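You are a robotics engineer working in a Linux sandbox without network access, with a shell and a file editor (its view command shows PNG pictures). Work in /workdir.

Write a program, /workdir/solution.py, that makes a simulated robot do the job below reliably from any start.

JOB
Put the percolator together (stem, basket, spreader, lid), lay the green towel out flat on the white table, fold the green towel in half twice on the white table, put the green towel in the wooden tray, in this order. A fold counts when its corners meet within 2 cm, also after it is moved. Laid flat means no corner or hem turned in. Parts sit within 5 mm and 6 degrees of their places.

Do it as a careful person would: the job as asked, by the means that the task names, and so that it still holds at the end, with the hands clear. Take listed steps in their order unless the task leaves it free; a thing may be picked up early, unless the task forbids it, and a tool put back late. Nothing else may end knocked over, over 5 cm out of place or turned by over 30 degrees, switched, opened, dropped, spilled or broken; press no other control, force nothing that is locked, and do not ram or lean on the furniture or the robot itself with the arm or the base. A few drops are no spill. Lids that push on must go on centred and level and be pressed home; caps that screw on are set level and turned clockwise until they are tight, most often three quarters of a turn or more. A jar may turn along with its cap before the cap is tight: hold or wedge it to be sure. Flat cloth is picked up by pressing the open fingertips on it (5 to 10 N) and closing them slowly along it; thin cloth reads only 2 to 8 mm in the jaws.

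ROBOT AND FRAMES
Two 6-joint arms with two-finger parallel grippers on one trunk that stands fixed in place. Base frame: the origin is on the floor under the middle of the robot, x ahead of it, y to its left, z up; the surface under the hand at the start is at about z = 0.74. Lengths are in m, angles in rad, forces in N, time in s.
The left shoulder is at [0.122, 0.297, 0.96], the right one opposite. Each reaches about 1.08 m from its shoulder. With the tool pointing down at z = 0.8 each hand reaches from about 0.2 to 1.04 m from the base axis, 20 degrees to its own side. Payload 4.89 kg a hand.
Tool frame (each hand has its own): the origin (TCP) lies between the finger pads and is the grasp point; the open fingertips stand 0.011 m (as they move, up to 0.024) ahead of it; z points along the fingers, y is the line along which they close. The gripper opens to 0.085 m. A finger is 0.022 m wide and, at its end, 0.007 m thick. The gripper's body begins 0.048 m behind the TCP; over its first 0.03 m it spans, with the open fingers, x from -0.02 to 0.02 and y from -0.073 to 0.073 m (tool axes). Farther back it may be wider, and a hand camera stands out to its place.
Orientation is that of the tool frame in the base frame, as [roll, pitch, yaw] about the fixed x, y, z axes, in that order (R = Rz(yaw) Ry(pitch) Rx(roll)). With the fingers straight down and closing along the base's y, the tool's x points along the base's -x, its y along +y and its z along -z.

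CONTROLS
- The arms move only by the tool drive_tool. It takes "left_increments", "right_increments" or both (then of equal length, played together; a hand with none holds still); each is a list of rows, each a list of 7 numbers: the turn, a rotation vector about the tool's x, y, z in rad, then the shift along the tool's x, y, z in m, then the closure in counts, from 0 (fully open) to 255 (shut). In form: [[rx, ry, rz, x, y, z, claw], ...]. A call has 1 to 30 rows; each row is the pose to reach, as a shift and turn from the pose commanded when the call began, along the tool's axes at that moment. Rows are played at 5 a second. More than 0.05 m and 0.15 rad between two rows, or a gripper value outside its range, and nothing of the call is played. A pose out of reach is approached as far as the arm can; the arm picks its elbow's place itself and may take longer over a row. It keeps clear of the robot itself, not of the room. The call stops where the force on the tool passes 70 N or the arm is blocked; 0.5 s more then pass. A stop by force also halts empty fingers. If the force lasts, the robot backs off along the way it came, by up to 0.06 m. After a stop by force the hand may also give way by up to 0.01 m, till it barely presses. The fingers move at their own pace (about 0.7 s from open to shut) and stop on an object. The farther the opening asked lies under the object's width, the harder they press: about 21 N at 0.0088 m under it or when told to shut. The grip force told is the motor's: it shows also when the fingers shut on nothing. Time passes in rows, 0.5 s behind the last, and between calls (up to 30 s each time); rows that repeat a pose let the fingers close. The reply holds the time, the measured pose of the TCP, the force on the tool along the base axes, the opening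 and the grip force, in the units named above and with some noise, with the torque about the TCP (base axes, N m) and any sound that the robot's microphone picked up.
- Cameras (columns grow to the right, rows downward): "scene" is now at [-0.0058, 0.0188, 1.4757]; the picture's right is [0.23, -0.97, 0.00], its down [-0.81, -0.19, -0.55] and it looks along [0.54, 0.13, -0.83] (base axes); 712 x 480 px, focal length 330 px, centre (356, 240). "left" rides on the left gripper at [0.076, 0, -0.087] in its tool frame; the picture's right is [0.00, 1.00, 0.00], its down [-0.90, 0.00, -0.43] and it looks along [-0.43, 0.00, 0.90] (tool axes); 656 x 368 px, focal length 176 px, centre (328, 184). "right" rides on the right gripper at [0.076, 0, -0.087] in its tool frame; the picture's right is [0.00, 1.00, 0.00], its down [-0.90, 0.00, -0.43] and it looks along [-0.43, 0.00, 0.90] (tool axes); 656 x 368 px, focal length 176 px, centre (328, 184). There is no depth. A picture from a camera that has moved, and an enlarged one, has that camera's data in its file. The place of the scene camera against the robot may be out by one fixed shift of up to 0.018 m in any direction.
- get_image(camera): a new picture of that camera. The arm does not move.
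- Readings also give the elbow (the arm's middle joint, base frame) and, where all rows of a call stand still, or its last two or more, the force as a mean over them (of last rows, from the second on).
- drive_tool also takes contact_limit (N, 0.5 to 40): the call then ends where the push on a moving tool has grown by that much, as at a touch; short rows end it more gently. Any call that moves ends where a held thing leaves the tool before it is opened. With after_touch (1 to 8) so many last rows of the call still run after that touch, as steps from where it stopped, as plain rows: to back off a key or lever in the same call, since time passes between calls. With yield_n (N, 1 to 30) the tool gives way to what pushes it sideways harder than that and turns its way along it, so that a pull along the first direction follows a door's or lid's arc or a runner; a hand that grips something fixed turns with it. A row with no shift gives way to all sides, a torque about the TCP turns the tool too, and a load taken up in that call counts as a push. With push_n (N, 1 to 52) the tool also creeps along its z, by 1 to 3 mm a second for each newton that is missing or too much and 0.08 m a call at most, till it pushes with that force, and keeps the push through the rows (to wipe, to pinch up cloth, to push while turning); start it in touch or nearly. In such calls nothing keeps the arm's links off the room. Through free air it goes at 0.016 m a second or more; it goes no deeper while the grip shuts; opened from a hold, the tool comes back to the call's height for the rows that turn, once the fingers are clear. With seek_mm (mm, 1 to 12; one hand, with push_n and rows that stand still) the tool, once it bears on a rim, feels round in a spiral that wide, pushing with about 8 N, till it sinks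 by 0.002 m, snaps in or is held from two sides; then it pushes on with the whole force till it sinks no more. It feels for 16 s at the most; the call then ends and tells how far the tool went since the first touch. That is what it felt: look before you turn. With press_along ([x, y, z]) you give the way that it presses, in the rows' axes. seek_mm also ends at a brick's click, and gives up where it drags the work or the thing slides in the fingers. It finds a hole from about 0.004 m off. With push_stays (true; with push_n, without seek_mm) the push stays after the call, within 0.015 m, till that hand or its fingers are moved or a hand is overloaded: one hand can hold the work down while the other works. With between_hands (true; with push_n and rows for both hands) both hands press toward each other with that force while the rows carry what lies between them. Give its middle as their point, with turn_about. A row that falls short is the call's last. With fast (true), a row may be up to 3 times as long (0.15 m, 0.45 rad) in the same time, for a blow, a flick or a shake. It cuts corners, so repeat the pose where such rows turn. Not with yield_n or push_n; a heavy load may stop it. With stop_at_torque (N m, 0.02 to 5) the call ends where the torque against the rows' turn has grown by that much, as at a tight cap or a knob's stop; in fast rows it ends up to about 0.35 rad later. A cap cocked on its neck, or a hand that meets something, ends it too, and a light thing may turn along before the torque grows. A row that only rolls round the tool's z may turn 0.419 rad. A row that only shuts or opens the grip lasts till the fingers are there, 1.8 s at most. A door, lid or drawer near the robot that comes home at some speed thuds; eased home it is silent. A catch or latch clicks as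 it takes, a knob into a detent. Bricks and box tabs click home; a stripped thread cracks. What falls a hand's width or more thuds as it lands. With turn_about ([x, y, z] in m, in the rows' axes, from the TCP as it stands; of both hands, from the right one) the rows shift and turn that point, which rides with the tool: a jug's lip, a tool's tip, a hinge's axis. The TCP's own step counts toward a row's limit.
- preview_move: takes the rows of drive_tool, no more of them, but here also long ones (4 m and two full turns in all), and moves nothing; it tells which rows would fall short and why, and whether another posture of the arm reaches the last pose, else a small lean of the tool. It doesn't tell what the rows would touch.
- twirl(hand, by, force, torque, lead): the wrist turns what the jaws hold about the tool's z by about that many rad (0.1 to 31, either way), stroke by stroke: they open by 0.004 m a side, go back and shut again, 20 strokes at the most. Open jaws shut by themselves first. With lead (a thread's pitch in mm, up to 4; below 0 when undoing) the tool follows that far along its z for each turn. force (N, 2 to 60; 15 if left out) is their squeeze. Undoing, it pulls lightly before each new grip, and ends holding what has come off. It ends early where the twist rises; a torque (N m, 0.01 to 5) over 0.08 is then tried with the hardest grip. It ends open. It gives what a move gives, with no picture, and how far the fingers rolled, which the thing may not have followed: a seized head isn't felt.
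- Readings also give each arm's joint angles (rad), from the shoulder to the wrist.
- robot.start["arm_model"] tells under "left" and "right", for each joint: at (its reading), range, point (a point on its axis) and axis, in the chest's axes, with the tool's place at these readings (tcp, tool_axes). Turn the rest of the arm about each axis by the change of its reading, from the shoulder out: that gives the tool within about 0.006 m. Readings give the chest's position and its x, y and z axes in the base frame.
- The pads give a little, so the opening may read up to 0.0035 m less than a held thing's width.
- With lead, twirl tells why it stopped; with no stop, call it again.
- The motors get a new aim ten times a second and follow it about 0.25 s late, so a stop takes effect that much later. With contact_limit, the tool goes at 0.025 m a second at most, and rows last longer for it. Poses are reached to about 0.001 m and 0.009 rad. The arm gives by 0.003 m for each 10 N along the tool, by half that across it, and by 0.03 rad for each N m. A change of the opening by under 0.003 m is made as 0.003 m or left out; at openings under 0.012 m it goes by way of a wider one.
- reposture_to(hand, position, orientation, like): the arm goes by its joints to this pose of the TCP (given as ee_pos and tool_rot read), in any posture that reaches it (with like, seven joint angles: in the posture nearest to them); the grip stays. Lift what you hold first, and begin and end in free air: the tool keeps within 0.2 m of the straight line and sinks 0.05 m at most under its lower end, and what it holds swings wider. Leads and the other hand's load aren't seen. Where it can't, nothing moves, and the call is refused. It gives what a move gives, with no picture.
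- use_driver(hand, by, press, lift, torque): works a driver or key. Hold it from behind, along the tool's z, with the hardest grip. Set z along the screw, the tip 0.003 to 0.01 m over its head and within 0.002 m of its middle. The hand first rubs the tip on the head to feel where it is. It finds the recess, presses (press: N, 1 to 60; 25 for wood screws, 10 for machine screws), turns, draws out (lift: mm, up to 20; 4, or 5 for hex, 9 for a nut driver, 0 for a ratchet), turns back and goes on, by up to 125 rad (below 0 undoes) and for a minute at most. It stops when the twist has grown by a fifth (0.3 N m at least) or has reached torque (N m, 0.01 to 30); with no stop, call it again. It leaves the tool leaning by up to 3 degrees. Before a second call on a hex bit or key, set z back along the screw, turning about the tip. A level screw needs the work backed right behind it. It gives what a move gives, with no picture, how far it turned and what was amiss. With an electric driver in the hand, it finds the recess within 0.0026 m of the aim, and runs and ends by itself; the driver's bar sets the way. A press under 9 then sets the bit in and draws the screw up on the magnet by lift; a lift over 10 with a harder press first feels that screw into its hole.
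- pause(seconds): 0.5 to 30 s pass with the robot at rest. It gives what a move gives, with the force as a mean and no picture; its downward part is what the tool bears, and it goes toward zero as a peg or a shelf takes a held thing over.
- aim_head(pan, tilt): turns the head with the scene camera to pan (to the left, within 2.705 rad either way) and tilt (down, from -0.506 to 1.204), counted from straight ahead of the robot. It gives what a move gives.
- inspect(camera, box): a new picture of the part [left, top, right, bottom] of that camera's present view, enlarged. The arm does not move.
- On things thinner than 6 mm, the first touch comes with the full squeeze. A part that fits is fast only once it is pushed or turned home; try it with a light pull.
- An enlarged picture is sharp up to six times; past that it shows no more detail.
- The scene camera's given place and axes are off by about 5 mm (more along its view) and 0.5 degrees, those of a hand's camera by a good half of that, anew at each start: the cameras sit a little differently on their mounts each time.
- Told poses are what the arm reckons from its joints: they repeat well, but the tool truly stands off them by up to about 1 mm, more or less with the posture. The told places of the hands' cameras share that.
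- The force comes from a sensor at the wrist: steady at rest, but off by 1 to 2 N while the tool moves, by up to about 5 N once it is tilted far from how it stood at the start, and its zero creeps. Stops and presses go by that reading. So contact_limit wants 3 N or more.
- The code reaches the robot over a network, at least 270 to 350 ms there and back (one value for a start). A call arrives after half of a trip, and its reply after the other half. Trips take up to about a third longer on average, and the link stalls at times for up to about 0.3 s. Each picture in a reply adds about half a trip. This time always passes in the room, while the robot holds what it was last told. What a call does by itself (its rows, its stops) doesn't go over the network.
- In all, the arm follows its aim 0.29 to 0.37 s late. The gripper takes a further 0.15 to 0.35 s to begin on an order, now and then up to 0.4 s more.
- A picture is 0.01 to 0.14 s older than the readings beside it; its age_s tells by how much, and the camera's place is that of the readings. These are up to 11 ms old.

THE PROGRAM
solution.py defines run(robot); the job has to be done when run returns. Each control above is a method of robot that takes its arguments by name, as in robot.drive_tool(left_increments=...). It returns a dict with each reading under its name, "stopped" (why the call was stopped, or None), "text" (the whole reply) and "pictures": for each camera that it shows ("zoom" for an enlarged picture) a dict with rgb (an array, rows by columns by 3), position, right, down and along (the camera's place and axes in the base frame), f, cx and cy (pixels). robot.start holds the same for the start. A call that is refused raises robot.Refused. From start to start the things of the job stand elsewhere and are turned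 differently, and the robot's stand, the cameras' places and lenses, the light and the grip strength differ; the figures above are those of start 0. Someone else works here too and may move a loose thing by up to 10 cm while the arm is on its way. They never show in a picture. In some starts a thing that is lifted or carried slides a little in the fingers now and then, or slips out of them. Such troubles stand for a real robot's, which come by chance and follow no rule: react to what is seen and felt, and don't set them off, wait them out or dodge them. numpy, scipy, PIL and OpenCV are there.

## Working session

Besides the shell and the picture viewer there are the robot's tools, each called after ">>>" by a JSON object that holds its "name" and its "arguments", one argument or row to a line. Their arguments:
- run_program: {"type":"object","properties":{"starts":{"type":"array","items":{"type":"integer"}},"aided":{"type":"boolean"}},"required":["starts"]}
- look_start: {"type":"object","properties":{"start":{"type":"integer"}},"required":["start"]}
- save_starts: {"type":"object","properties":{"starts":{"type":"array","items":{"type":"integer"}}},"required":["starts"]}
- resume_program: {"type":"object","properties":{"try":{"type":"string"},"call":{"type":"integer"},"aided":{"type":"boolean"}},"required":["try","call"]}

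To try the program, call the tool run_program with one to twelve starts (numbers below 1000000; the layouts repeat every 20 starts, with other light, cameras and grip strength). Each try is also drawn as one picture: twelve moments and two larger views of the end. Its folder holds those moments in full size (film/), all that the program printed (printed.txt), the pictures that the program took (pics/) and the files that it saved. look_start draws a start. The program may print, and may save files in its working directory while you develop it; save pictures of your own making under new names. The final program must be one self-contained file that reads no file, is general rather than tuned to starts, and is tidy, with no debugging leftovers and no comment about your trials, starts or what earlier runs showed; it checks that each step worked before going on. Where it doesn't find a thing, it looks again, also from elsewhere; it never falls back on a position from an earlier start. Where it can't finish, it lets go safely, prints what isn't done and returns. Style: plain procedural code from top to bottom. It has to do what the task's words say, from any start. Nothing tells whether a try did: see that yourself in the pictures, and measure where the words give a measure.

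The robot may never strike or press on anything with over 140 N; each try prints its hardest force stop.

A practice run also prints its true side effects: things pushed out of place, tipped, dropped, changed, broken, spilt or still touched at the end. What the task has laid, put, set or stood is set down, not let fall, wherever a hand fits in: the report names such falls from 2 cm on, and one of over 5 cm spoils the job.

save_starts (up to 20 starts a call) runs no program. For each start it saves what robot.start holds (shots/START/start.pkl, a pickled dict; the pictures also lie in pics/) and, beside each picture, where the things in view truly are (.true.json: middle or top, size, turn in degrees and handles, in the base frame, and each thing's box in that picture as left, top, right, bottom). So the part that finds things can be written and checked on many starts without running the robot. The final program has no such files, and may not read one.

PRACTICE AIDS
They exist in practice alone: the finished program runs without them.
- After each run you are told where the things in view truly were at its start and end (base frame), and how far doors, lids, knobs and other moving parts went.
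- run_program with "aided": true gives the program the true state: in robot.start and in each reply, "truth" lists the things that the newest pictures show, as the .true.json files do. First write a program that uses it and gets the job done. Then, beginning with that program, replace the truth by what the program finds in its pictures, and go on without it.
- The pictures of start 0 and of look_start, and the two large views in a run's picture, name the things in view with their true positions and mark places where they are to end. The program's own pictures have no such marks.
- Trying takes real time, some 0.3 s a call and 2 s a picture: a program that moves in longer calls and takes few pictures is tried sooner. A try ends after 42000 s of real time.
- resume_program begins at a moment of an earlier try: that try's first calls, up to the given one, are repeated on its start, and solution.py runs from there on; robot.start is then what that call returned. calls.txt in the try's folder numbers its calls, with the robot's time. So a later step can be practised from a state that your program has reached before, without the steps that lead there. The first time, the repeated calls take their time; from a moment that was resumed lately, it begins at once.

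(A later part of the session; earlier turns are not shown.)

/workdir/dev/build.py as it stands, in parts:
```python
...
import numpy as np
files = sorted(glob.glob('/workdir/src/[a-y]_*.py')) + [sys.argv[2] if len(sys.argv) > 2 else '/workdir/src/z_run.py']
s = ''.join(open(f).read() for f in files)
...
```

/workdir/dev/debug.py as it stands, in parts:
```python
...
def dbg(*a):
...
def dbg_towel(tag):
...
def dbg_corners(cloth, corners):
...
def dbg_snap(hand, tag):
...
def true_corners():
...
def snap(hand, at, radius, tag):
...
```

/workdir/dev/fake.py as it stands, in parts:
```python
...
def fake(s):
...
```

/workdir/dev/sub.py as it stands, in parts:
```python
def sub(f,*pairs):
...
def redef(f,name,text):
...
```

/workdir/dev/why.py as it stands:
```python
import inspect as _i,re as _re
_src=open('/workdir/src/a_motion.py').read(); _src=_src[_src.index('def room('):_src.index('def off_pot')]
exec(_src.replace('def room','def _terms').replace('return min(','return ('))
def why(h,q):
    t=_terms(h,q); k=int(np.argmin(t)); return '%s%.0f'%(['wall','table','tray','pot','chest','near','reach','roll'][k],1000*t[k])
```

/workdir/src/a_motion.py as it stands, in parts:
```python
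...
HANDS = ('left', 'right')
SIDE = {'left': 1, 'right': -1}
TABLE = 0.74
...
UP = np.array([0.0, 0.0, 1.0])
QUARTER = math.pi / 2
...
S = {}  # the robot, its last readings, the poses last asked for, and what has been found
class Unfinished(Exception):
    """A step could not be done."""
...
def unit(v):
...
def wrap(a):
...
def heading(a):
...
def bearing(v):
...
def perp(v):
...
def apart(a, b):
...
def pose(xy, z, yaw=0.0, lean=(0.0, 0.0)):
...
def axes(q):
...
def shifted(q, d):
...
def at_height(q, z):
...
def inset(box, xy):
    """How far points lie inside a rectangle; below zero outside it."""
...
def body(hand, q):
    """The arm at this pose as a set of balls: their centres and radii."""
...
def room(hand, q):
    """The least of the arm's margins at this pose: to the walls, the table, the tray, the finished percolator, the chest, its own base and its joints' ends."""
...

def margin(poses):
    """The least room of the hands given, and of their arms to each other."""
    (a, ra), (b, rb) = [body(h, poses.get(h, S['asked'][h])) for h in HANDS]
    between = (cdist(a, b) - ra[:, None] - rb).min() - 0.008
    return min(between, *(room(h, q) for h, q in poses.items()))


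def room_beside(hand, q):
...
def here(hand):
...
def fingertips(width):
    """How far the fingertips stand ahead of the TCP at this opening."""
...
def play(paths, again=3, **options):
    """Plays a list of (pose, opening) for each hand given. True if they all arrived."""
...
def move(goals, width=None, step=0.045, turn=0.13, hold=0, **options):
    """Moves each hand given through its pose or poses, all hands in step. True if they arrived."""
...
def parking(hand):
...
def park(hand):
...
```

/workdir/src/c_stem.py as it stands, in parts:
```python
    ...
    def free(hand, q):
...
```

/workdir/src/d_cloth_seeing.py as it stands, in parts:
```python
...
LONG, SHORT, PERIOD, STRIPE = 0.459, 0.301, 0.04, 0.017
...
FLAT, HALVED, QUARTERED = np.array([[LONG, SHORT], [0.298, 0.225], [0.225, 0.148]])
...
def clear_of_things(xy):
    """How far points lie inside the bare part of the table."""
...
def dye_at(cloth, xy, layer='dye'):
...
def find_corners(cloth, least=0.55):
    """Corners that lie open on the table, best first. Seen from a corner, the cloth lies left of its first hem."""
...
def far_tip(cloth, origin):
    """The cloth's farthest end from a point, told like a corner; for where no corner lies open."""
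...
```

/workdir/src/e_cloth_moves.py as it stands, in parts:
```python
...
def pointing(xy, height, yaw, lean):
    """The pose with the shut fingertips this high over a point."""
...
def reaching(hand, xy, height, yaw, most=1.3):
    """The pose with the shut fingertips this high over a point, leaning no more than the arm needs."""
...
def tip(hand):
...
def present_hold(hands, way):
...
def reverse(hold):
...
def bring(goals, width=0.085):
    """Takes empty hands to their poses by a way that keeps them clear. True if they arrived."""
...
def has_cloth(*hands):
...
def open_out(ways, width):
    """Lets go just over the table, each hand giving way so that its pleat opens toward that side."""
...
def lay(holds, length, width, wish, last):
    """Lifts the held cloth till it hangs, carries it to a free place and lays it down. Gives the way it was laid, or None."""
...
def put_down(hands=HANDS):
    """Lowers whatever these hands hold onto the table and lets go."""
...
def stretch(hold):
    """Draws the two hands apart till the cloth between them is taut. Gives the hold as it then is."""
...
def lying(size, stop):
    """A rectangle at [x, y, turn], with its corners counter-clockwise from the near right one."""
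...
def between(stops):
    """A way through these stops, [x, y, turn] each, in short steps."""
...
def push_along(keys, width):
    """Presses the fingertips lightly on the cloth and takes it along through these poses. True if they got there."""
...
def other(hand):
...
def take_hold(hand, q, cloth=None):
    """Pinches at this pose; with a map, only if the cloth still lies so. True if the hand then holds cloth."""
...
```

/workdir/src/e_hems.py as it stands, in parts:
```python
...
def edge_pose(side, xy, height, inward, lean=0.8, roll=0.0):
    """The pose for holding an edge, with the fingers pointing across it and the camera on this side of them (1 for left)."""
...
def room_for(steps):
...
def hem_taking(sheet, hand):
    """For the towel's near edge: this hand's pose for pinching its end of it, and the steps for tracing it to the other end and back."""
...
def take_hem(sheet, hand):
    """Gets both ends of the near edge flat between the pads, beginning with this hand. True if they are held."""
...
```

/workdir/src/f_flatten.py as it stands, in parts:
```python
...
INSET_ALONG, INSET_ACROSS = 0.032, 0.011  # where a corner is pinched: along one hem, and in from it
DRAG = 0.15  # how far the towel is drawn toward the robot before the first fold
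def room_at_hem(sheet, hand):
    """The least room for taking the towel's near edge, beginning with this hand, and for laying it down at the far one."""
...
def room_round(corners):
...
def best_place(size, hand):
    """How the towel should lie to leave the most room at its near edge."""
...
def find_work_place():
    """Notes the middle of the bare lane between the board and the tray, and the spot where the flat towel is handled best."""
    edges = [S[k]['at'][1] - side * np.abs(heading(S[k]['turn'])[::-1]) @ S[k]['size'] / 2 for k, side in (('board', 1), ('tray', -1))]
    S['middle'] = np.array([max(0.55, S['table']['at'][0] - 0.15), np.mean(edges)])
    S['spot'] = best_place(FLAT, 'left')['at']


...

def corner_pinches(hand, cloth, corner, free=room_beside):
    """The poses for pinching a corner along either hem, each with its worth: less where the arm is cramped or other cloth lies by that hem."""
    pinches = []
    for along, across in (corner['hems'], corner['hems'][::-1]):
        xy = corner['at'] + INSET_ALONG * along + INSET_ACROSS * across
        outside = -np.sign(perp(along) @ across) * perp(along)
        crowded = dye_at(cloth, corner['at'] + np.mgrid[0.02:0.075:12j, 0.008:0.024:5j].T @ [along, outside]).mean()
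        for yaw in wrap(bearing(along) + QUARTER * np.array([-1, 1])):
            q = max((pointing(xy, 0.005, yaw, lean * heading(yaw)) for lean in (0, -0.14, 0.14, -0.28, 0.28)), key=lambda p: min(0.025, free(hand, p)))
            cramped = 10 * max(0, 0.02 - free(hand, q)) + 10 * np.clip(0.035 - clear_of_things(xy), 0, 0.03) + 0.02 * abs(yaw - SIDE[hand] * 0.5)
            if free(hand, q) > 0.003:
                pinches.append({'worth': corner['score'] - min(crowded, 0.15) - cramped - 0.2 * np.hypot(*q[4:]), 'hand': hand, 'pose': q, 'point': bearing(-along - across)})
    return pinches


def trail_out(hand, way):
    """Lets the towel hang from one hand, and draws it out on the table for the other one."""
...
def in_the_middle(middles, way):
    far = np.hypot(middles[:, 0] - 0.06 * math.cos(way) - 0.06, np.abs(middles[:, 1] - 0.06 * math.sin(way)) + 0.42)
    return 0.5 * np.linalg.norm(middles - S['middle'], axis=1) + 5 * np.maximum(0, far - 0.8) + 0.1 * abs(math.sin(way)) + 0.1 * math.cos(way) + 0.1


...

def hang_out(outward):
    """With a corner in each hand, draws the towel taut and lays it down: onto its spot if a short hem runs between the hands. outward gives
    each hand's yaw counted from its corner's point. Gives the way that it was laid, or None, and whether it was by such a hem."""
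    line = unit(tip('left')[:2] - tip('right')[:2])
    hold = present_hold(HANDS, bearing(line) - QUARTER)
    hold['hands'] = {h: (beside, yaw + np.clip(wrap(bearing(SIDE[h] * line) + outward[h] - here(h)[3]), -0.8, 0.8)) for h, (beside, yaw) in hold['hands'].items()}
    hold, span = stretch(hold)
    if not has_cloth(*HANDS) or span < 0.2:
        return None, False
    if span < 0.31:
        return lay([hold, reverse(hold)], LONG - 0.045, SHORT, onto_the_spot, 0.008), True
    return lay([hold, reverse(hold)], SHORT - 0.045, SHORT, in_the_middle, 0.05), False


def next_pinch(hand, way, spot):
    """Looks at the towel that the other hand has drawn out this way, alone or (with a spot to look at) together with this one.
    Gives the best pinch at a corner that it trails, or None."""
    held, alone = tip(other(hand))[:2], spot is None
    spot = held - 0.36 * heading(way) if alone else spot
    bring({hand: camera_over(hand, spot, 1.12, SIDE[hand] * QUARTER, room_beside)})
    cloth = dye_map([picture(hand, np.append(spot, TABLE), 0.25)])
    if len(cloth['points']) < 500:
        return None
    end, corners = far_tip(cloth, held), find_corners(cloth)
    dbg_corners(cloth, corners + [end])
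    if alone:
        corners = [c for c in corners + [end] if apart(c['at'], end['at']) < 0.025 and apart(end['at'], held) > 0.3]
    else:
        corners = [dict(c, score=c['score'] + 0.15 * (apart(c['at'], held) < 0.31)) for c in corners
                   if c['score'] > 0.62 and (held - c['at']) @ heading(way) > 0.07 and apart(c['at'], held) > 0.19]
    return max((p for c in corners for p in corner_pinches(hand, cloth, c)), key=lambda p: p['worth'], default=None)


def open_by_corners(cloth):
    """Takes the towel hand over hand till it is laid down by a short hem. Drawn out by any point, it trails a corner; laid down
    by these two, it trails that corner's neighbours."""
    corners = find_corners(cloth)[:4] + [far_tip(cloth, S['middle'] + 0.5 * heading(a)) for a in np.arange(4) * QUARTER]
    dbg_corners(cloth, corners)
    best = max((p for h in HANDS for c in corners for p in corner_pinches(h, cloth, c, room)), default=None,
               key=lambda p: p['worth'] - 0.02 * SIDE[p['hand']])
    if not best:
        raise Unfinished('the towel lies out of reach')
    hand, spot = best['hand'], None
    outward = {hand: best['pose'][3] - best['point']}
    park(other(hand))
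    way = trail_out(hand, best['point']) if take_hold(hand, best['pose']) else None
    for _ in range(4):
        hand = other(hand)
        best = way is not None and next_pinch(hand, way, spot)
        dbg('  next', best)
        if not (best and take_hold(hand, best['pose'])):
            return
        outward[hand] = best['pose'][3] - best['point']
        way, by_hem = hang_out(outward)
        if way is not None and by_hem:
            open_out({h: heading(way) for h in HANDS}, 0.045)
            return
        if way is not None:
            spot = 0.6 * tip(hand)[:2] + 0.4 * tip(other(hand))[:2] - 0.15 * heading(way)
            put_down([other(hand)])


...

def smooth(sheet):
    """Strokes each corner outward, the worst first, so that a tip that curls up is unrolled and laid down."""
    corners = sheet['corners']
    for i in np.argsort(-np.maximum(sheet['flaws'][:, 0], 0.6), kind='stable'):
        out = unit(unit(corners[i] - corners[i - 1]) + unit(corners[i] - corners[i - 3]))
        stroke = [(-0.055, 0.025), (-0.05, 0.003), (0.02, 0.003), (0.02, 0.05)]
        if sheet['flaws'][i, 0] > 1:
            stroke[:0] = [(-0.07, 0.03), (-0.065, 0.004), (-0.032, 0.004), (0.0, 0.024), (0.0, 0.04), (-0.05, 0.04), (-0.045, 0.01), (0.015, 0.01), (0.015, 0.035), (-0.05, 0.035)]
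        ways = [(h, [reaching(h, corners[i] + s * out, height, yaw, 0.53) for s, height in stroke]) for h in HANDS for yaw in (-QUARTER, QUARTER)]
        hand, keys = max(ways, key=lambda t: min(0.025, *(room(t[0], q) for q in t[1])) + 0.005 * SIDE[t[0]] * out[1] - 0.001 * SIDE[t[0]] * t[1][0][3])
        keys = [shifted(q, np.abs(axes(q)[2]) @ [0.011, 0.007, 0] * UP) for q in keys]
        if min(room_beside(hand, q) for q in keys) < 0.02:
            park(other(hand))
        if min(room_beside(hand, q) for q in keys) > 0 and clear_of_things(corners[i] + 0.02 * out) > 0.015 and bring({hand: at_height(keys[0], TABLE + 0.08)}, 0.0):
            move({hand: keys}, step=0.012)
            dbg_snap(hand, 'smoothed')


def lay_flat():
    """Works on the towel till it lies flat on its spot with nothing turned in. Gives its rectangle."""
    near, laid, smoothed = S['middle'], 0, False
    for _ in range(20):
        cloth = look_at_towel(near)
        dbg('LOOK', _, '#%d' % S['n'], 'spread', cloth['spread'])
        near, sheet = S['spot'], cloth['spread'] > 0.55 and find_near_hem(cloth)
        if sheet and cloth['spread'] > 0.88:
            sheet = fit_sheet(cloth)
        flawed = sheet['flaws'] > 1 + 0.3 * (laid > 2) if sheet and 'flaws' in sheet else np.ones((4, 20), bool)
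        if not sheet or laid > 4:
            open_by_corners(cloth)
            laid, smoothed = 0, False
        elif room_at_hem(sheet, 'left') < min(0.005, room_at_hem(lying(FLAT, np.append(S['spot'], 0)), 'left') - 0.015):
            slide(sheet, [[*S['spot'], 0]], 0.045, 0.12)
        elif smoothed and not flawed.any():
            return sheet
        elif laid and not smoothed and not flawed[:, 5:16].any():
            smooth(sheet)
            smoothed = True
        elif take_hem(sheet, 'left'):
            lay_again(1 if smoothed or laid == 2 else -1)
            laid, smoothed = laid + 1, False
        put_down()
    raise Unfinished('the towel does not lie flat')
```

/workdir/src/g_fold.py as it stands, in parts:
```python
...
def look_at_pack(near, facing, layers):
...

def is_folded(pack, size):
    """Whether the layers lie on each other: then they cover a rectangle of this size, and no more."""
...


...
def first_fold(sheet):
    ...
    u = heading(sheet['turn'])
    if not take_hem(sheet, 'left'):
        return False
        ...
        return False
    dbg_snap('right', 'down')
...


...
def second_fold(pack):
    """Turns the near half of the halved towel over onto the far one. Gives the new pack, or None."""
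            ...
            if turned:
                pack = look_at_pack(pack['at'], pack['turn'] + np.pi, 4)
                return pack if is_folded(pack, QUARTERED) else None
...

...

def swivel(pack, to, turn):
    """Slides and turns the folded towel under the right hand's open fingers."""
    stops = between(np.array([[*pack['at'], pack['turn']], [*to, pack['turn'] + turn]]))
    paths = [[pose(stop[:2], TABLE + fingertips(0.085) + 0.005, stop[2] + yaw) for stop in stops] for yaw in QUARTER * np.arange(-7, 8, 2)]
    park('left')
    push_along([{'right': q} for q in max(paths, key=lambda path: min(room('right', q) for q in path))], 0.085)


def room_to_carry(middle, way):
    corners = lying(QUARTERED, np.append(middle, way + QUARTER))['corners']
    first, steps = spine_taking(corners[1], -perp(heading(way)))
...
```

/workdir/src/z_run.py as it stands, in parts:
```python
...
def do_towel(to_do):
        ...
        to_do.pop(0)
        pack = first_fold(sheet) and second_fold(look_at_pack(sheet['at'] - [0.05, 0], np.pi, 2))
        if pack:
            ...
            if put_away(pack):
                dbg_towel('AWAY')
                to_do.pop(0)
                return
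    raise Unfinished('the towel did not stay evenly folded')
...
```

```bash
cd /workdir; cat dev/tips.py; grep -nE 'pack #|FLAT|FOLDED|AWAY|LOOK' runs/097_start159/log.txt | cut -c1-120; python3 dev/tips.py 097_159 1 48 54 62 64; cp tmp/a.png tmp/b1.png; python3 dev/tips.py 097_145 1 56 61 67 75; cp tmp/a.png tmp/b2.png; python3 dev/mont.py tmp/a.png 1 1 tmp/b1.png tmp/b2.png
```

```text
"""tips.py run_start corner [first last]: crops of a true corner in all hand pictures where it is near"""
exec(open('/workdir/dev/plan.py').read().split("if __name")[0])
import glob
d='/workdir/runs/'+sys.argv[1].replace('_','_start'); k=int(sys.argv[2]); a,b=(int(sys.argv[3]),int(sys.argv[4])) if sys.argv[3:] else (0,999)
ims=[]
for f in sorted(glob.glob(d+'/shot*.pkl')):
    n=int(f[-7:-4])
    if not a<=n<=b: continue
    s=pickle.load(open(f,'rb')); t=s['truth'].get('green towel'); p=s['pic']
    if not t: continue
    c=np.array(t['own_corners'][k]); uv=project(p,c); dep=(c-p['position'])@p['along']; h,w=p['rgb'].shape[:2]
    if dep>0.03 and 0<uv[0]<w and 0<uv[1]<h and p['f']/dep>float(os.environ.get('MIN',900)):
        r=0.045*p['f']/dep; M=np.array([[110/r,0,110-uv[0]*110/r],[0,110/r,110-uv[1]*110/r]])
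        im=cv2.warpAffine(p['rgb'],M,(220,220),flags=cv2.INTER_CUBIC); im=np.clip(im*(215/max(np.percentile(im,97),1)),0,255).astype(np.uint8)
        cv2.circle(im,(110,110),2,(255,0,0),-1); cv2.putText(im,'%d @%d z%d'%(n,s['call'],c[2]*1000-740),(2,12),0,0.45,(255,255,0)); ims.append(im)
cv2.imwrite(os.environ.get('OUT','/workdir/tmp/a.png'),grid(ims,min(7,len(ims)))[...,::-1])
62:119  231/298 LOOK 0 #39 spread 0.279
91:174  363/1261 LOOK 1 #43 spread 0.862
102:213  464/1705 LOOK 2 #48 spread 0.943
109:233  516/1783 LOOK 3 #54 spread 0.941
112:233  516/1784 FLAT [[974,158,741],[527,155,741],[521,-139,748],[974,-134,743]] open 1.000 top 0.748 d01,02,03,12,13,
122:265  598/2221   pack #62 [296. 294. 225. 224.] fill 0.988
126:274  624/2310   pack #64 [297. 294. 224. 227.] fill 0.982
135:294  667/2617   pack #69 [228. 294. 225. 153.] fill 1.326
143:310  705/2904   pack #75 [229. 231. 148. 151.] fill 0.955
145:310  705/2904 FOLDED [[777,165,760],[778,158,744],[782,165,742],[780,162,741]] open 0.260 top 0.760 d01,02,03,12,13,
148:323  738/3001   pack #78 [229. 232. 148. 148.] fill 0.947
159:345  788/3368   pack #84 [218. 225. 146. 148.] fill 0.963
161:345  788/3368 AWAY [[493,-312,764],[496,-311,749],[491,-302,747],[493,-305,746]] open 0.260 top 0.764 d01,02,03,12,1
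```

View /workdir/tmp/a.png

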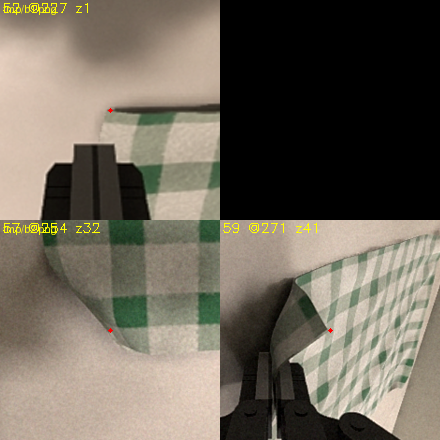

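```bash
cd /workdir; OUT=tmp/b1.png python3 dev/tips.py 097_159 1 43 84;  OUT=tmp/b2.png python3 dev/tips.py 097_145 1 52 77; python3 dev/mont.py tmp/a.png 1 0.9 tmp/b1.png tmp/b2.png
```

```text
(no output)
```

View /workdir/tmp/a.png

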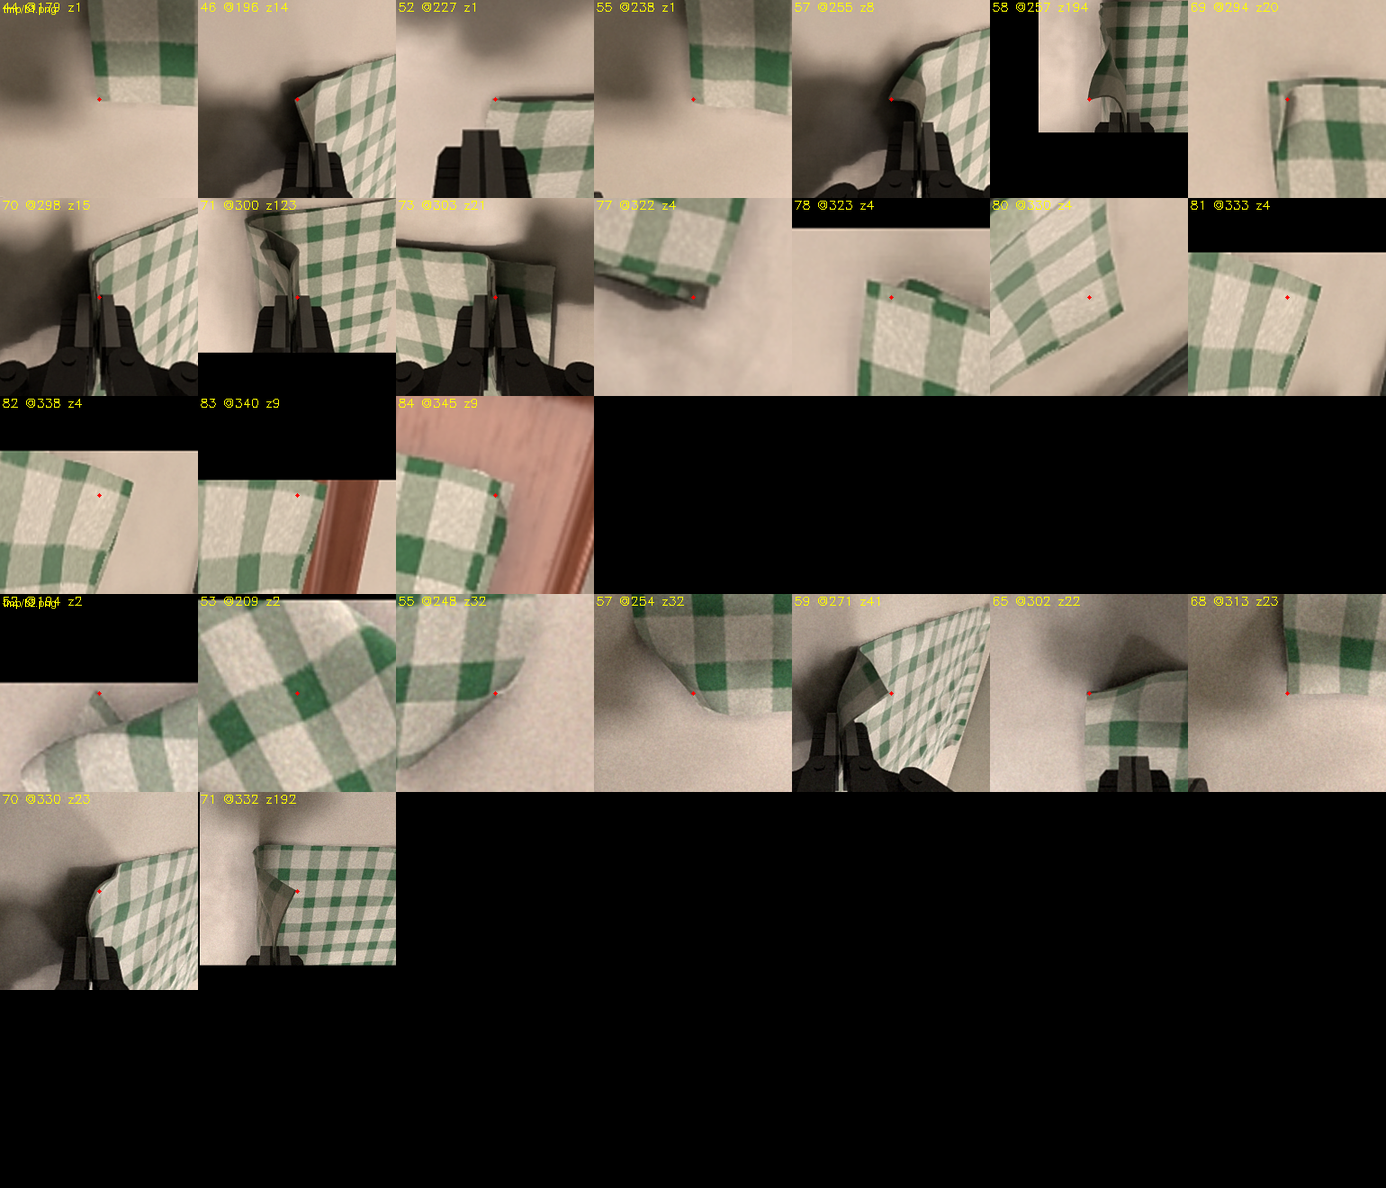

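```bash
cd /workdir; cat dev/test_fold.py | head -30; cat dev/plan.py | head -30; cat dev/fake.py | head -50
```

```text
exec(open('/workdir/dev/fake.py').read()); exec(open('/workdir/dev/why.py').read())
has_cloth=lambda *h:True; still_there=lambda *a:True; opening=lambda h:S['width'][h]; dbg_snap=dbg_pinched=lambda *a:None
for s in range(20):
    fake(s); ts=turning_spot(); C=lying(HALVED,ts)['corners']
    r=lambda dx,dy,t: round(1000*room_to_turn_over(lying(HALVED,ts+[dx,dy,t])['corners']))
    ok=take_spine(None,C[0],unit(C[1]-C[0])); a=LOG['least'],LOG['at'][1]; LOG['least']=1
    ok=ok,turn_over(*turning_over(C))
    print(s,S['table']['at'],(ts-[0,S['middle'][1],0]).round(2),r(0,0,0),'x',r(-.02,0,0),r(.02,0,0),'y',r(0,-.02,0),r(0,.02,0),'t',r(0,0,-.1),r(0,0,.1),ok,round(a[0],3),a[1][-1],round(LOG['least'],3),LOG['at'][1][-2:])
"""plan.py out.png scale  run:shotA+shotB ...   top views from shots"""
exec(open('/workdir/dev/env.py').read())
import sys, os
def topview(files, cell=float(os.environ.get('CELL',0.0011)), size=(0.54,0.54)):
    pics=[shot(f) for f in files]
    t=S['truth'].get('green towel'); C=np.array(t['own_corners'])[:,:2] if t else None
    mid=np.array([0.6,S['table']['at'][1]+0.0]) if C is None else (C.min(0)+C.max(0))/2
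    out=0; sl=np.inf
    for p in pics:
        rgb,seen,xy=plan_view(p,mid,size,cell,TABLE+0.002)
        s=np.where(seen,np.linalg.norm(xy-p['position'][:2],axis=2),np.inf)
        out=np.where((s<sl)[...,None],rgb,out); sl=np.minimum(s,sl)
    im=np.ascontiguousarray(np.clip(out,0,255).astype(np.uint8)[::-1,::-1])
    f=lambda q:(int(round((xy[-1,-1,1]-q[1])/cell)),int(round((xy[-1,-1,0]-q[0])/cell)))
    if C is not None:
        for i,c in enumerate(C):
            cv2.circle(im,f(c),3,(255,0,0),1); cv2.putText(im,str(i),tuple(np.add(f(c),(5,-5)).tolist()),0,0.45,(255,0,0),1)
    cv2.putText(im,'/'.join(files[0].split('/')[-2:]),(3,12),0,0.4,(0,0,160),1)
    return im,f,pics
def files_of(a):
    r,s=a.split(':'); d=glob.glob('/workdir/runs/%s*'%r.replace('_','_start'))[0] if '_' not in r else '/workdir/runs/'+r.replace('_','_start')
    return ['%s/shot%03d.pkl'%(d,int(k)) for k in s.split('+')]
def grid(ims,cols):
    while len(ims)%cols: ims.append(0*ims[0])
    return np.vstack([np.hstack(ims[i:i+cols]) for i in range(0,len(ims),cols)])
if __name__=='__main__':
    ims=[topview(files_of(a))[0] for a in sys.argv[2:]]
    cv2.imwrite(sys.argv[1],grid(ims,min(int(os.environ.get('COLS',3)),len(ims)))[...,::-1])
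"""a robot that just goes where it is told, for planning tests"""
exec(open('/workdir/dev/test_plan.py').read().split("if __name__")[0])
LOG={'least':1,'rows':0}
def play(paths, **o):
    n=max(len(p) for p in paths.values()); LOG['rows']+=n
    for i in range(n):
        for h,p in paths.items(): S['asked'][h]=p[min(i,len(p)-1)][0].copy(); S['width'][h]=p[min(i,len(p)-1)][1]
        m=margin(dict(S['asked']))
        if m<LOG['least']: LOG['least']=m; LOG['at']=({h:S['asked'][h].round(2) for h in HANDS},[f.name for f in traceback.extract_stack()[-5:-2]])
    return True
def dbg_scene(t): pass
def fake(s):
    c=setup(s); S['width']={h:0.085 for h in HANDS}; LOG.update(least=1,rows=0); find_work_place()
    S['asked']={h: camera_over(h, S['middle'] + [0.03, SIDE[h] * 0.12], 1.1, SIDE[h] * QUARTER) for h in HANDS}
```

```bash
cd /workdir; cat > tmp/t1.py <<'E'
exec(open('/workdir/dev/fake.py').read())
for s in range(20):
    fake(s); L=best_place(FLAT,'left'); R=best_place(FLAT,'right')
    print(s,S['table']['at'].round(2),'L',(L['at']-[0,S['middle'][1]]).round(3),round(1000*room_at_hem(L,'left')),'right there',round(1000*room_at_hem(L,'right')),'R',(R['at']-[0,S['middle'][1]]).round(3),round(1000*room_at_hem(R,'right')),'left there',round(1000*room_at_hem(R,'left')))
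E
python3 tmp/t1.py
```

```text
0 [0.68 0.14] L [ 0.744 -0.045] 44 right there 44 R [ 0.744 -0.045] 44 left there 44
1 [ 0.68 -0.  ] L [0.73 0.03] 48 right there 48 R [0.73 0.03] 48 left there 48
2 [0.68 0.1 ] L [ 0.73 -0.03] 45 right there 45 R [ 0.73 -0.06] 47 left there 38
3 [0.78 0.2 ] L [ 0.744 -0.06 ] 36 right there 37 R [ 0.804 -0.045] 43 left there 29
4 [0.78 0.04] L [ 0.774 -0.06 ] 46 right there 39 R [ 0.804 -0.015] 45 left there 33
5 [0.72 0.1 ] L [ 0.744 -0.03 ] 45 right there 45 R [ 0.76  -0.075] 47 left there 42
6 [0.72 0.14] L [ 0.79 -0.06] 44 right there 44 R [ 0.79 -0.06] 44 left there 44
7 [0.68 0.14] L [ 0.73  -0.075] 45 right there 46 R [ 0.73  -0.075] 46 left there 45
8 [0.82 0.2 ] L [ 0.744 -0.06 ] 35 right there 36 R [ 0.744 -0.06 ] 36 left there 35
9 [0.78 0.04] L [ 0.76  -0.045] 46 right there 39 R [0.804 0.   ] 46 left there 34
10 [0.78 0.1 ] L [ 0.79  -0.045] 40 right there 40 R [ 0.804 -0.03 ] 42 left there 35
11 [0.62 0.04] L [ 0.73  -0.045] 48 right there 48 R [ 0.73  -0.045] 48 left there 48
12 [0.68 0.04] L [ 0.73  -0.045] 47 right there 48 R [ 0.73  -0.045] 48 left there 47
13 [0.72 0.14] L [ 0.73  -0.075] 45 right there 45 R [ 0.73  -0.075] 45 left there 45
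14 [ 0.72 -0.  ] L [ 0.76  -0.015] 47 right there 41 R [0.76  0.015] 47 left there 40
15 [0.72 0.04] L [ 0.76  -0.015] 45 right there 45 R [ 0.76  -0.045] 46 left there 39
16 [0.72 0.1 ] L [ 0.774 -0.045] 45 right there 45 R [ 0.76  -0.075] 47 left there 41
17 [0.72 0.1 ] L [ 0.774 -0.045] 45 right there 45 R [ 0.73 -0.06] 47 left there 39
18 [ 0.72 -0.  ] L [ 0.744 -0.03 ] 47 right there 41 R [0.76 0.  ] 47 left there 42
19 [ 0.72 -0.  ] L [ 0.76  -0.015] 47 right there 43 R [0.76 0.  ] 47 left there 43
```

```bash
cd /workdir; grep sheet runs/097_start153/log.txt | cut -c1-170; MIN=600 OUT=tmp/b1.png python3 dev/tips.py 097_153 1 68 87;  MIN=600 OUT=tmp/b2.png python3 dev/tips.py 097_153 3 73 87; python3 dev/mont.py tmp/a.png 1 0.9 tmp/b1.png tmp/b2.png
```

```text
481 1140/5994   sheet c0: 0 z 1 b0.09 h0.12 s 9 | c1: 6 z 1 b0.67 h0.29 s10 | c2: 2 z 3 b0.00 h0.02 s 7 | c3: 1 z 4 b0.11 h0.13 s12 | 0.990 0.754
501 1192/6050   sheet c0: 0 z 1 b0.10 h0.13 s 5 | c1: 5 z 1 b0.68 h0.30 s 8 | c2: 1 z 3 b0.00 h0.03 s 7 | c3: 0 z 4 b0.10 h0.14 s13 | 0.990 0.750
```

View /workdir/tmp/a.png

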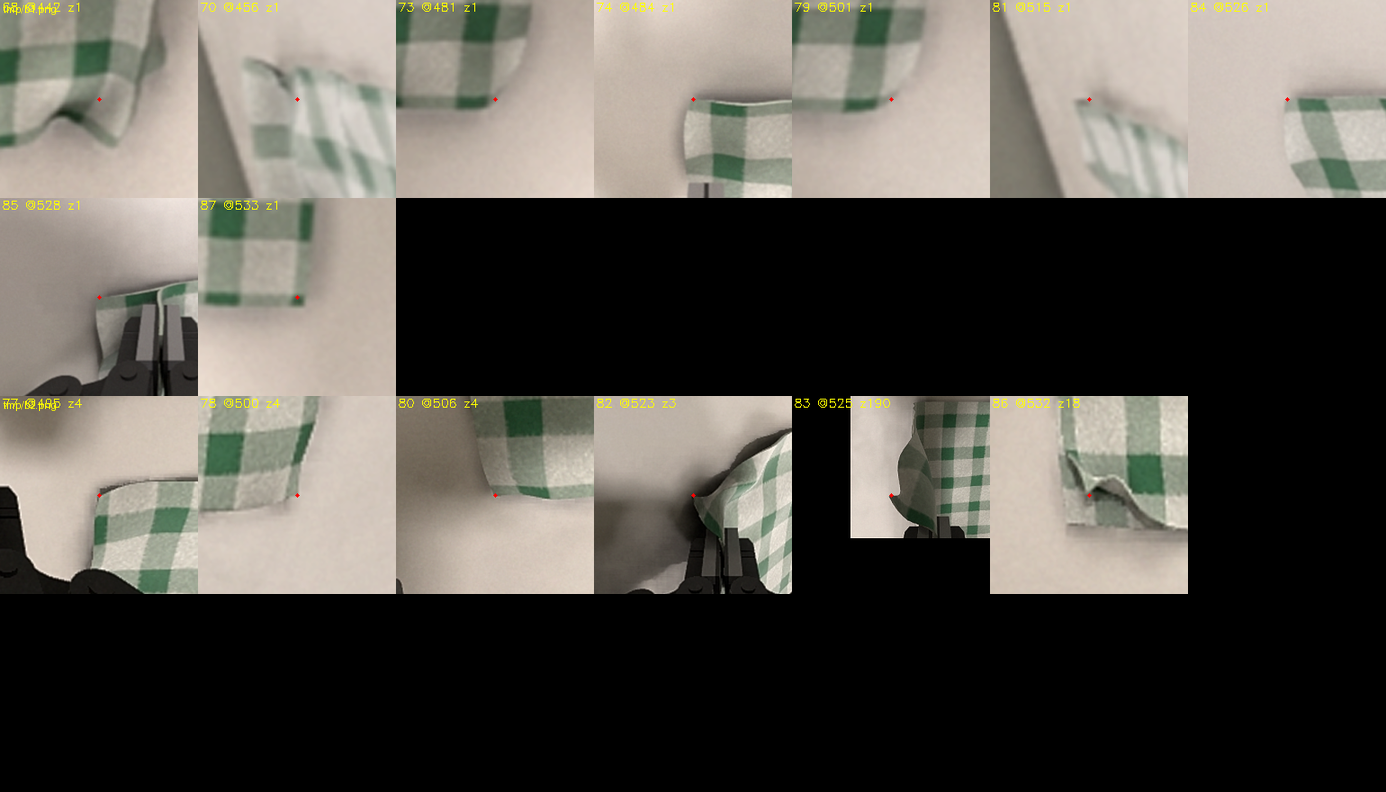

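```bash
cd /workdir; cat dev/sub.py; cp -r src src_097; cat > tmp/e.py <<'E'
exec(open('/workdir/dev/sub.py').read())
A,E,F,G,Z='a_motion.py','e_cloth_moves.py','f_flatten.py','g_fold.py','z_run.py'
redef(A,'margin','''def margin(poses):
    """The least room of the hands given, and of their arms to each other; crossed arms need more."""
    left, right = [poses.get(h, S['asked'][h]) for h in HANDS]
    (a, ra), (b, rb) = body('left', left), body('right', right)
    gap = (cdist(a, b) - ra[:, None] - rb).min() - np.interp(right[1] - left[1], [0.05, 0.15], [0.008, 0.04])
    return min(gap, *(room(h, q) for h, q in poses.items()))
''')
redef(F,'room_at_hem','''def room_at_hem(sheet):
    """The least room for taking the towel's near hem, beginning with either hand, and for laying it down at the far one."""
    corners, u = sheet['corners'], heading(sheet['turn'])
    steps = [{h: (edge_pose(SIDE[h], corners[i] - s * u, 0.02, u, lean), 0) for h, i in zip(HANDS, ends)} for ends, s, lean in (((3, 0), DRAG - 0.02, -0.1), ((2, 1), DRAG, 0.25))]
    for hand in HANDS:
        _, there, back = hem_taking(sheet, hand)
        steps += there[::3] + back[::3]
    return min(room_for(steps), room_round(corners))
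''')
redef(F,'best_place','')
sub(F,"""    S['spot'] = best_place(FLAT, 'left')['at']
""","""    spots = np.mgrid[0.715:0.81:0.015, -0.075:0.04:0.015, 0:1].reshape(3, -1).T + [0, S['middle'][1], 0]
    S['spot'] = max(spots, key=lambda spot: room_at_hem(lying(FLAT, spot)))[:2]
""")
redef(F,'corner_pinches','''def corner_pinches(hand, cloth, corner, lengthwise, free=room_beside):
    """The poses for pinching a corner along either hem, each with its worth: more along the long hem, which runs about
    lengthwise, and less where the arm is cramped or other cloth lies by that hem."""
    pinches = []
    for along, across in (corner['hems'], corner['hems'][::-1]):
        xy, point = corner['at'] + INSET_ALONG * along + INSET_ACROSS * across, bearing(-along - across)
        outside = -np.sign(perp(along) @ across) * perp(along)
        crowded = dye_at(cloth, corner['at'] + np.mgrid[0.02:0.075:12j, 0.008:0.024:5j].T @ [along, outside]).mean()
        worth = corner['score'] + 0.12 * ((along - across) @ lengthwise > 0) - min(crowded, 0.15) - 10 * np.clip(0.035 - clear_of_things(xy), 0, 0.03)
        for yaw in wrap(bearing(along) + QUARTER * np.array([-1, 1])):
            q = max((pointing(xy, 0.005, yaw, lean * heading(yaw)) for lean in (0, -0.14, 0.14, -0.28, 0.28)), key=lambda p: min(0.025, free(hand, p)))
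            cramped = 10 * max(0, 0.02 - free(hand, q)) + 0.02 * abs(yaw - SIDE[hand] * 0.5) + 0.05 * max(0, abs(yaw + wrap(SIDE[hand] * QUARTER - point)) - 2.2)
            if free(hand, q) > 0.003 and inset(S['tray'], xy) < -0.045:
                pinches.append({'worth': worth - cramped - 0.2 * np.hypot(*q[4:]), 'hand': hand, 'pose': q, 'point': point, 'score': corner['score']})
    return pinches
''')
sub(F,"0.1 * abs(math.sin(way)) + 0.1 * math.cos(way)","0.3 * abs(math.sin(way)) + 0.1 * math.cos(way)")
redef(F,'hang_out','''def hang_out(pinches):
    """With these pinches in the hands, draws the towel taut and lays it down: onto its spot if no more than a short hem runs
    between them. Gives the way that it was laid, or None, and the span between the hands."""
    line = unit(tip('left')[:2] - tip('right')[:2])
    hold = present_hold(HANDS, bearing(line) - QUARTER)
    outward = {h: wrap(bearing(SIDE[h] * line) - p['point'] + p['pose'][3] - here(h)[3]) for h, p in pinches.items()}
    hold['hands'] = {h: (beside, yaw + np.clip(outward[h], -0.8, 0.8)) for h, (beside, yaw) in hold['hands'].items()}
    hold, span = stretch(hold)
    if not has_cloth(*HANDS) or not 0.15 < span < 0.545:
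        return None, span
    if span < SHORT:
        return lay([hold, reverse(hold)], LONG - 0.045, SHORT, onto_the_spot, 0.008), span
    return lay([hold, reverse(hold)], SHORT - 0.045, SHORT, in_the_middle, 0.05), span
''')
sub(F,"""    return max((p for c in corners for p in corner_pinches(hand, cloth, c)), key=lambda p: p['worth'], default=None)
""","""    pinches = [p for c in corners for p in corner_pinches(hand, cloth, c, (held - c['at']) * (apart(c['at'], held) - 0.31))]
    return max(pinches, key=lambda p: p['worth'], default=None)
""")
sub(F,"c['score'] + 0.15 * (apart","c['score'] + 0.2 * (apart")
redef(F,'open_by_corners','''def open_by_corners(cloth):
    """Takes the towel hand over hand till it is laid down by a short hem. Drawn out by any point, it trails a corner; laid down
    by these two, it trails that corner's neighbours. Of two opposite corners, the one that lay more open is kept."""
    corners = find_corners(cloth)[:4] + [far_tip(cloth, S['middle'] + 0.5 * heading(a)) for a in np.arange(4) * QUARTER]
    dbg_corners(cloth, corners)
    pinches = [p for h in HANDS for c in corners for p in corner_pinches(h, cloth, c, (cloth['points'].mean(0) - c['at']) * (cloth['spread'] > 0.45), room)]
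    if not pinches:
        raise Unfinished('the towel lies out of reach')
    best, spot = max(pinches, key=lambda p: p['worth'] - 0.02 * SIDE[p['hand']]), None
    dbg('  first', best)
    held, hand = {best['hand']: best}, other(best['hand'])
    park(hand)
    way = trail_out(best['hand'], best['point']) if take_hold(best['hand'], best['pose'], cloth) else None
    for _ in range(4):
        held[hand] = way is not None and next_pinch(hand, way, spot)
        dbg('  next', held[hand])
        if not (held[hand] and take_hold(hand, held[hand]['pose'])):
            return
        way, span = hang_out(held)
        if way is not None and span < SHORT:
            open_out({h: heading(way) for h in HANDS}, 0.045)
        if way is None or span < SHORT:
            return
        hand = min(HANDS, key=lambda h: held[h]['score']) if span > LONG else other(hand)
        spot = 0.4 * tip(hand)[:2] + 0.6 * tip(other(hand))[:2] - 0.15 * heading(way)
        put_down([hand])
''')
sub(F,"take_hold(best['hand'], best['pose'], cloth)","take_hold(best['hand'], best['pose'])")
redef(F,'smooth','''def smooth(corners, i, layers, rolled=False):
    """Strokes a corner outward, so that a tip that curls up is laid down; one that is rolled in is first unrolled."""
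    out = unit(unit(corners[i] - corners[i - 1]) + unit(corners[i] - corners[i - 3]))
    stroke = [(-0.055, 0.025), (-0.05, 0.001 + 0.002 * layers), (0.02, 0.001 + 0.002 * layers), (0.02, 0.05)]
    if rolled:
        stroke[:0] = [(-0.07, 0.03), (-0.065, 0.004), (-0.032, 0.004), (0.0, 0.024), (0.0, 0.04), (-0.05, 0.04), (-0.045, 0.01), (0.015, 0.01), (0.015, 0.035), (-0.05, 0.035)]
    ways = [(h, [reaching(h, corners[i] + s * out, height, yaw, 0.53) for s, height in stroke]) for h in HANDS for yaw in (-QUARTER, QUARTER)]
    hand, keys = max(ways, key=lambda t: min(0.025, *(room(t[0], q) for q in t[1])) + 0.005 * SIDE[t[0]] * out[1] - 0.001 * SIDE[t[0]] * t[1][0][3])
    keys = [shifted(q, np.abs(axes(q)[2]) @ [0.011, 0.007, 0] * UP) for q in keys]
    if min(room_beside(hand, q) for q in keys) < 0.02:
        park(other(hand))
    if min(room_beside(hand, q) for q in keys) > 0 and clear_of_things(corners[i] + 0.02 * out) > 0.015 and bring({hand: at_height(keys[0], TABLE + 0.08)}, 0.0):
        move({hand: keys}, step=0.012)
        dbg_snap(hand, 'smoothed')
''')
sub(F,"room_at_hem(sheet, 'left') < min(0.005, room_at_hem(lying(FLAT, np.append(S['spot'], 0)), 'left') - 0.015)","room_at_hem(sheet) < min(0.005, room_at_hem(lying(FLAT, np.append(S['spot'], 0))) - 0.015)")
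sub(F,"""            smooth(sheet)
""","""            for i in np.argsort(-np.maximum(sheet['flaws'][:, 0], 0.6), kind='stable'):
                smooth(sheet['corners'], i, 1, sheet['flaws'][i, 0] > 1)
""")
sub(G,"    if not take_hem(sheet, 'left'):","    if not take_hem(sheet, 'right'):")
sub(G,'''def is_folded(pack, size):''','''def smooth_pack(near, facing, layers):
    """Strokes the corners that a fold has laid on each other. Gives the pack as it then lies."""
    pack = look_at_pack(near, facing, layers)
    for i in (2, 3)[layers > 2:]:
        smooth(pack['corners'], i, layers)
    return look_at_pack(pack['at'], facing, layers)


def is_folded(pack, size):''')
sub(G,"pack = look_at_pack(pack['at'], pack['turn'] + np.pi, 4)","pack = smooth_pack(pack['at'], pack['turn'] + np.pi, 4)")
sub(Z,"second_fold(look_at_pack(","second_fold(smooth_pack(")
redef(G,'swivel','''def swivel(pack, to, turn):
    """Slides and turns the folded towel under one hand's open fingers, as far as that hand reaches."""
    stops = between(np.array([[*pack['at'], pack['turn']], [*to, pack['turn'] + turn]]))
    bring({h: parking(h) for h in HANDS})
    paths = [[{h: pose(stop[:2], TABLE + fingertips(0.085) + 0.005, stop[2] + yaw)} for stop in stops] for h in HANDS for yaw in QUARTER * np.arange(-7, 8, 2)]
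    rooms = [np.minimum.accumulate([margin(key) for key in path]) for path in paths]
    path, least = max(zip(paths, rooms), key=lambda t: ((t[1] > 0.003).sum(), t[1][-1]))
    dbg('  swivel', path[0], (least > 0.003).sum(), len(path))
    push_along(path[:max(2, (least > 0.003).sum())], 0.085)
''')
E
python3 tmp/e.py; cat >> dev/debug.py <<'E'
def dbg_counter():
    C = true_corners(); c = C[:, :2].mean(0); u = heading(S['tray']['turn']); d = c - S['tray']['at']
    out = unit(np.sign(d @ u) * u + np.sign(d @ perp(u)) * perp(u))
    for k in range(2):
        floor = TABLE + 0.012
        q = max((pose(c - (0.03 + 0.008 * k) * out, floor + 0.09, wrap(bearing(out) + s)) for s in (-QUARTER, QUARTER)), key=lambda p: room('right', p))
        bring({'right': q}, 0.03)
        snap('right', np.append(c, floor), 0.05, 'before')
        move({'right': at_height(q, floor + fingertips(0.03) + 0.004)}, step=0.02)
        move({'right': here('right')}, hold=4, push_n=4)
        play({'right': [(shifted(here('right'), -(0.03 - w) / 2 * out), w) for w in (0.026, 0.022, 0.018, 0.014, 0.014, 0.014, 0.018, 0.022, 0.026, 0.03, 0.033, 0.033, 0.033)]}, push_n=4)
        move({'right': q})
        snap('right', np.append(c, floor), 0.05, 'BENT')
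E
python3 - <<'E'
exec(open('/workdir/dev/sub.py').read())
sub('z_run.py',"                dbg_towel('AWAY')\n","                dbg_towel('AWAY')\n                dbg_counter()\n")
E
python3 dev/build.py dev; grep -n "best_place" -r src dev/*.py | head; sed -n 1,30p src/f_flatten.py
```

```text
def sub(f,*pairs):
    s=open(f).read()
    for a,b in zip(pairs[::2],pairs[1::2]):
        assert a in s,(f,a)
        s=s.replace(a,b)
    open(f,'w').write(s)
def redef(f,name,text):
    import re
    s=open(f).read(); a=s.index('def %s('%name); m=re.search(r'\n\n\n',s[a:]); b=a+m.end() if m else len(s)
    open(f,'w').write(s[:a]+((text.strip('\n')+('\n\n\n' if m else '\n')) if text else '')+s[b:])
2063 lines
UNDEFINED S0 in restore
unused: []
src/f_flatten.py:21:def best_place(size, hand):
src/f_flatten.py:31:    S['spot'] = best_place(FLAT, 'left')['at']


# ---------------------------------------------------------------- laying the towel flat

INSET_ALONG, INSET_ACROSS = 0.032, 0.011  # where a corner is pinched: along one hem, and in from it
DRAG = 0.15  # how far the towel is drawn toward the robot before the first fold


def room_at_hem(sheet, hand):
    """The least room for taking the towel's near edge, beginning with this hand, and for laying it down at the far one."""
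    first, there, back = hem_taking(sheet, hand)
    corners, u = sheet['corners'], heading(sheet['turn'])
    ends = [{h: (edge_pose(SIDE[h], corners[i] - s * u, 0.02, u, lean), 0) for h, i in zip(HANDS, ends)} for ends, s, lean in (((3, 0), DRAG - 0.02, -0.1), ((2, 1), DRAG, 0.25))]
    return min(room(hand, first) + 0.01, room_for([there[0], there[3], there[-1], back[0], back[3], back[-1], *ends]), room_round(corners))


def room_round(corners):
    return clear_of_things(np.linspace(corners, np.roll(corners, 1, 0), 8)).min() - 0.01


def best_place(size, hand):
    """How the towel should lie to leave the most room at its near edge."""
    stops = np.mgrid[0.47:0.58:0.015, -0.09:0.05:0.015, 0:1].reshape(3, -1).T + [size[0] / 2, S['middle'][1], 0]
    return max((lying(size, stop) for stop in stops), key=lambda sheet: room_at_hem(sheet, hand))


def find_work_place():
    """Notes the middle of the bare lane between the board and the tray, and the spot where the flat towel is handled best."""
    edges = [S[k]['at'][1] - side * np.abs(heading(S[k]['turn'])[::-1]) @ S[k]['size'] / 2 for k, side in (('board', 1), ('tray', -1))]
    S['middle'] = np.array([max(0.55, S['table']['at'][0] - 0.15), np.mean(edges)])Traceback (most recent call last):
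  File "/workdir/tmp/e.py", line 3, in <module>
    redef(A,'margin','''def margin(poses):
    ~~~~~^^^^^^^^^^^^^^^^^^^^^^^^^^^^^^^^^
        """The least room of the hands given, and of their arms to each other; crossed arms need more."""
        ^^^^^^^^^^^^^^^^^^^^^^^^^^^^^^^^^^^^^^^^^^^^^^^^^^^^^^^^^^^^^^^^^^^^^^^^^^^^^^^^^^^^^^^^^^^^^^^^^
    ...<3 lines>...
        return min(gap, *(room(h, q) for h, q in poses.items()))
        ^^^^^^^^^^^^^^^^^^^^^^^^^^^^^^^^^^^^^^^^^^^^^^^^^^^^^^^^
    ''')
    ^^^^
  File "<string>", line 9, in redef
FileNotFoundError: [Errno 2] No such file or directory: 'a_motion.py'
Traceback (most recent call last):
  File "<stdin>", line 2, in <module>
  File "<string>", line 2, in sub
FileNotFoundError: [Errno 2] No such file or directory: 'z_run.py'
```

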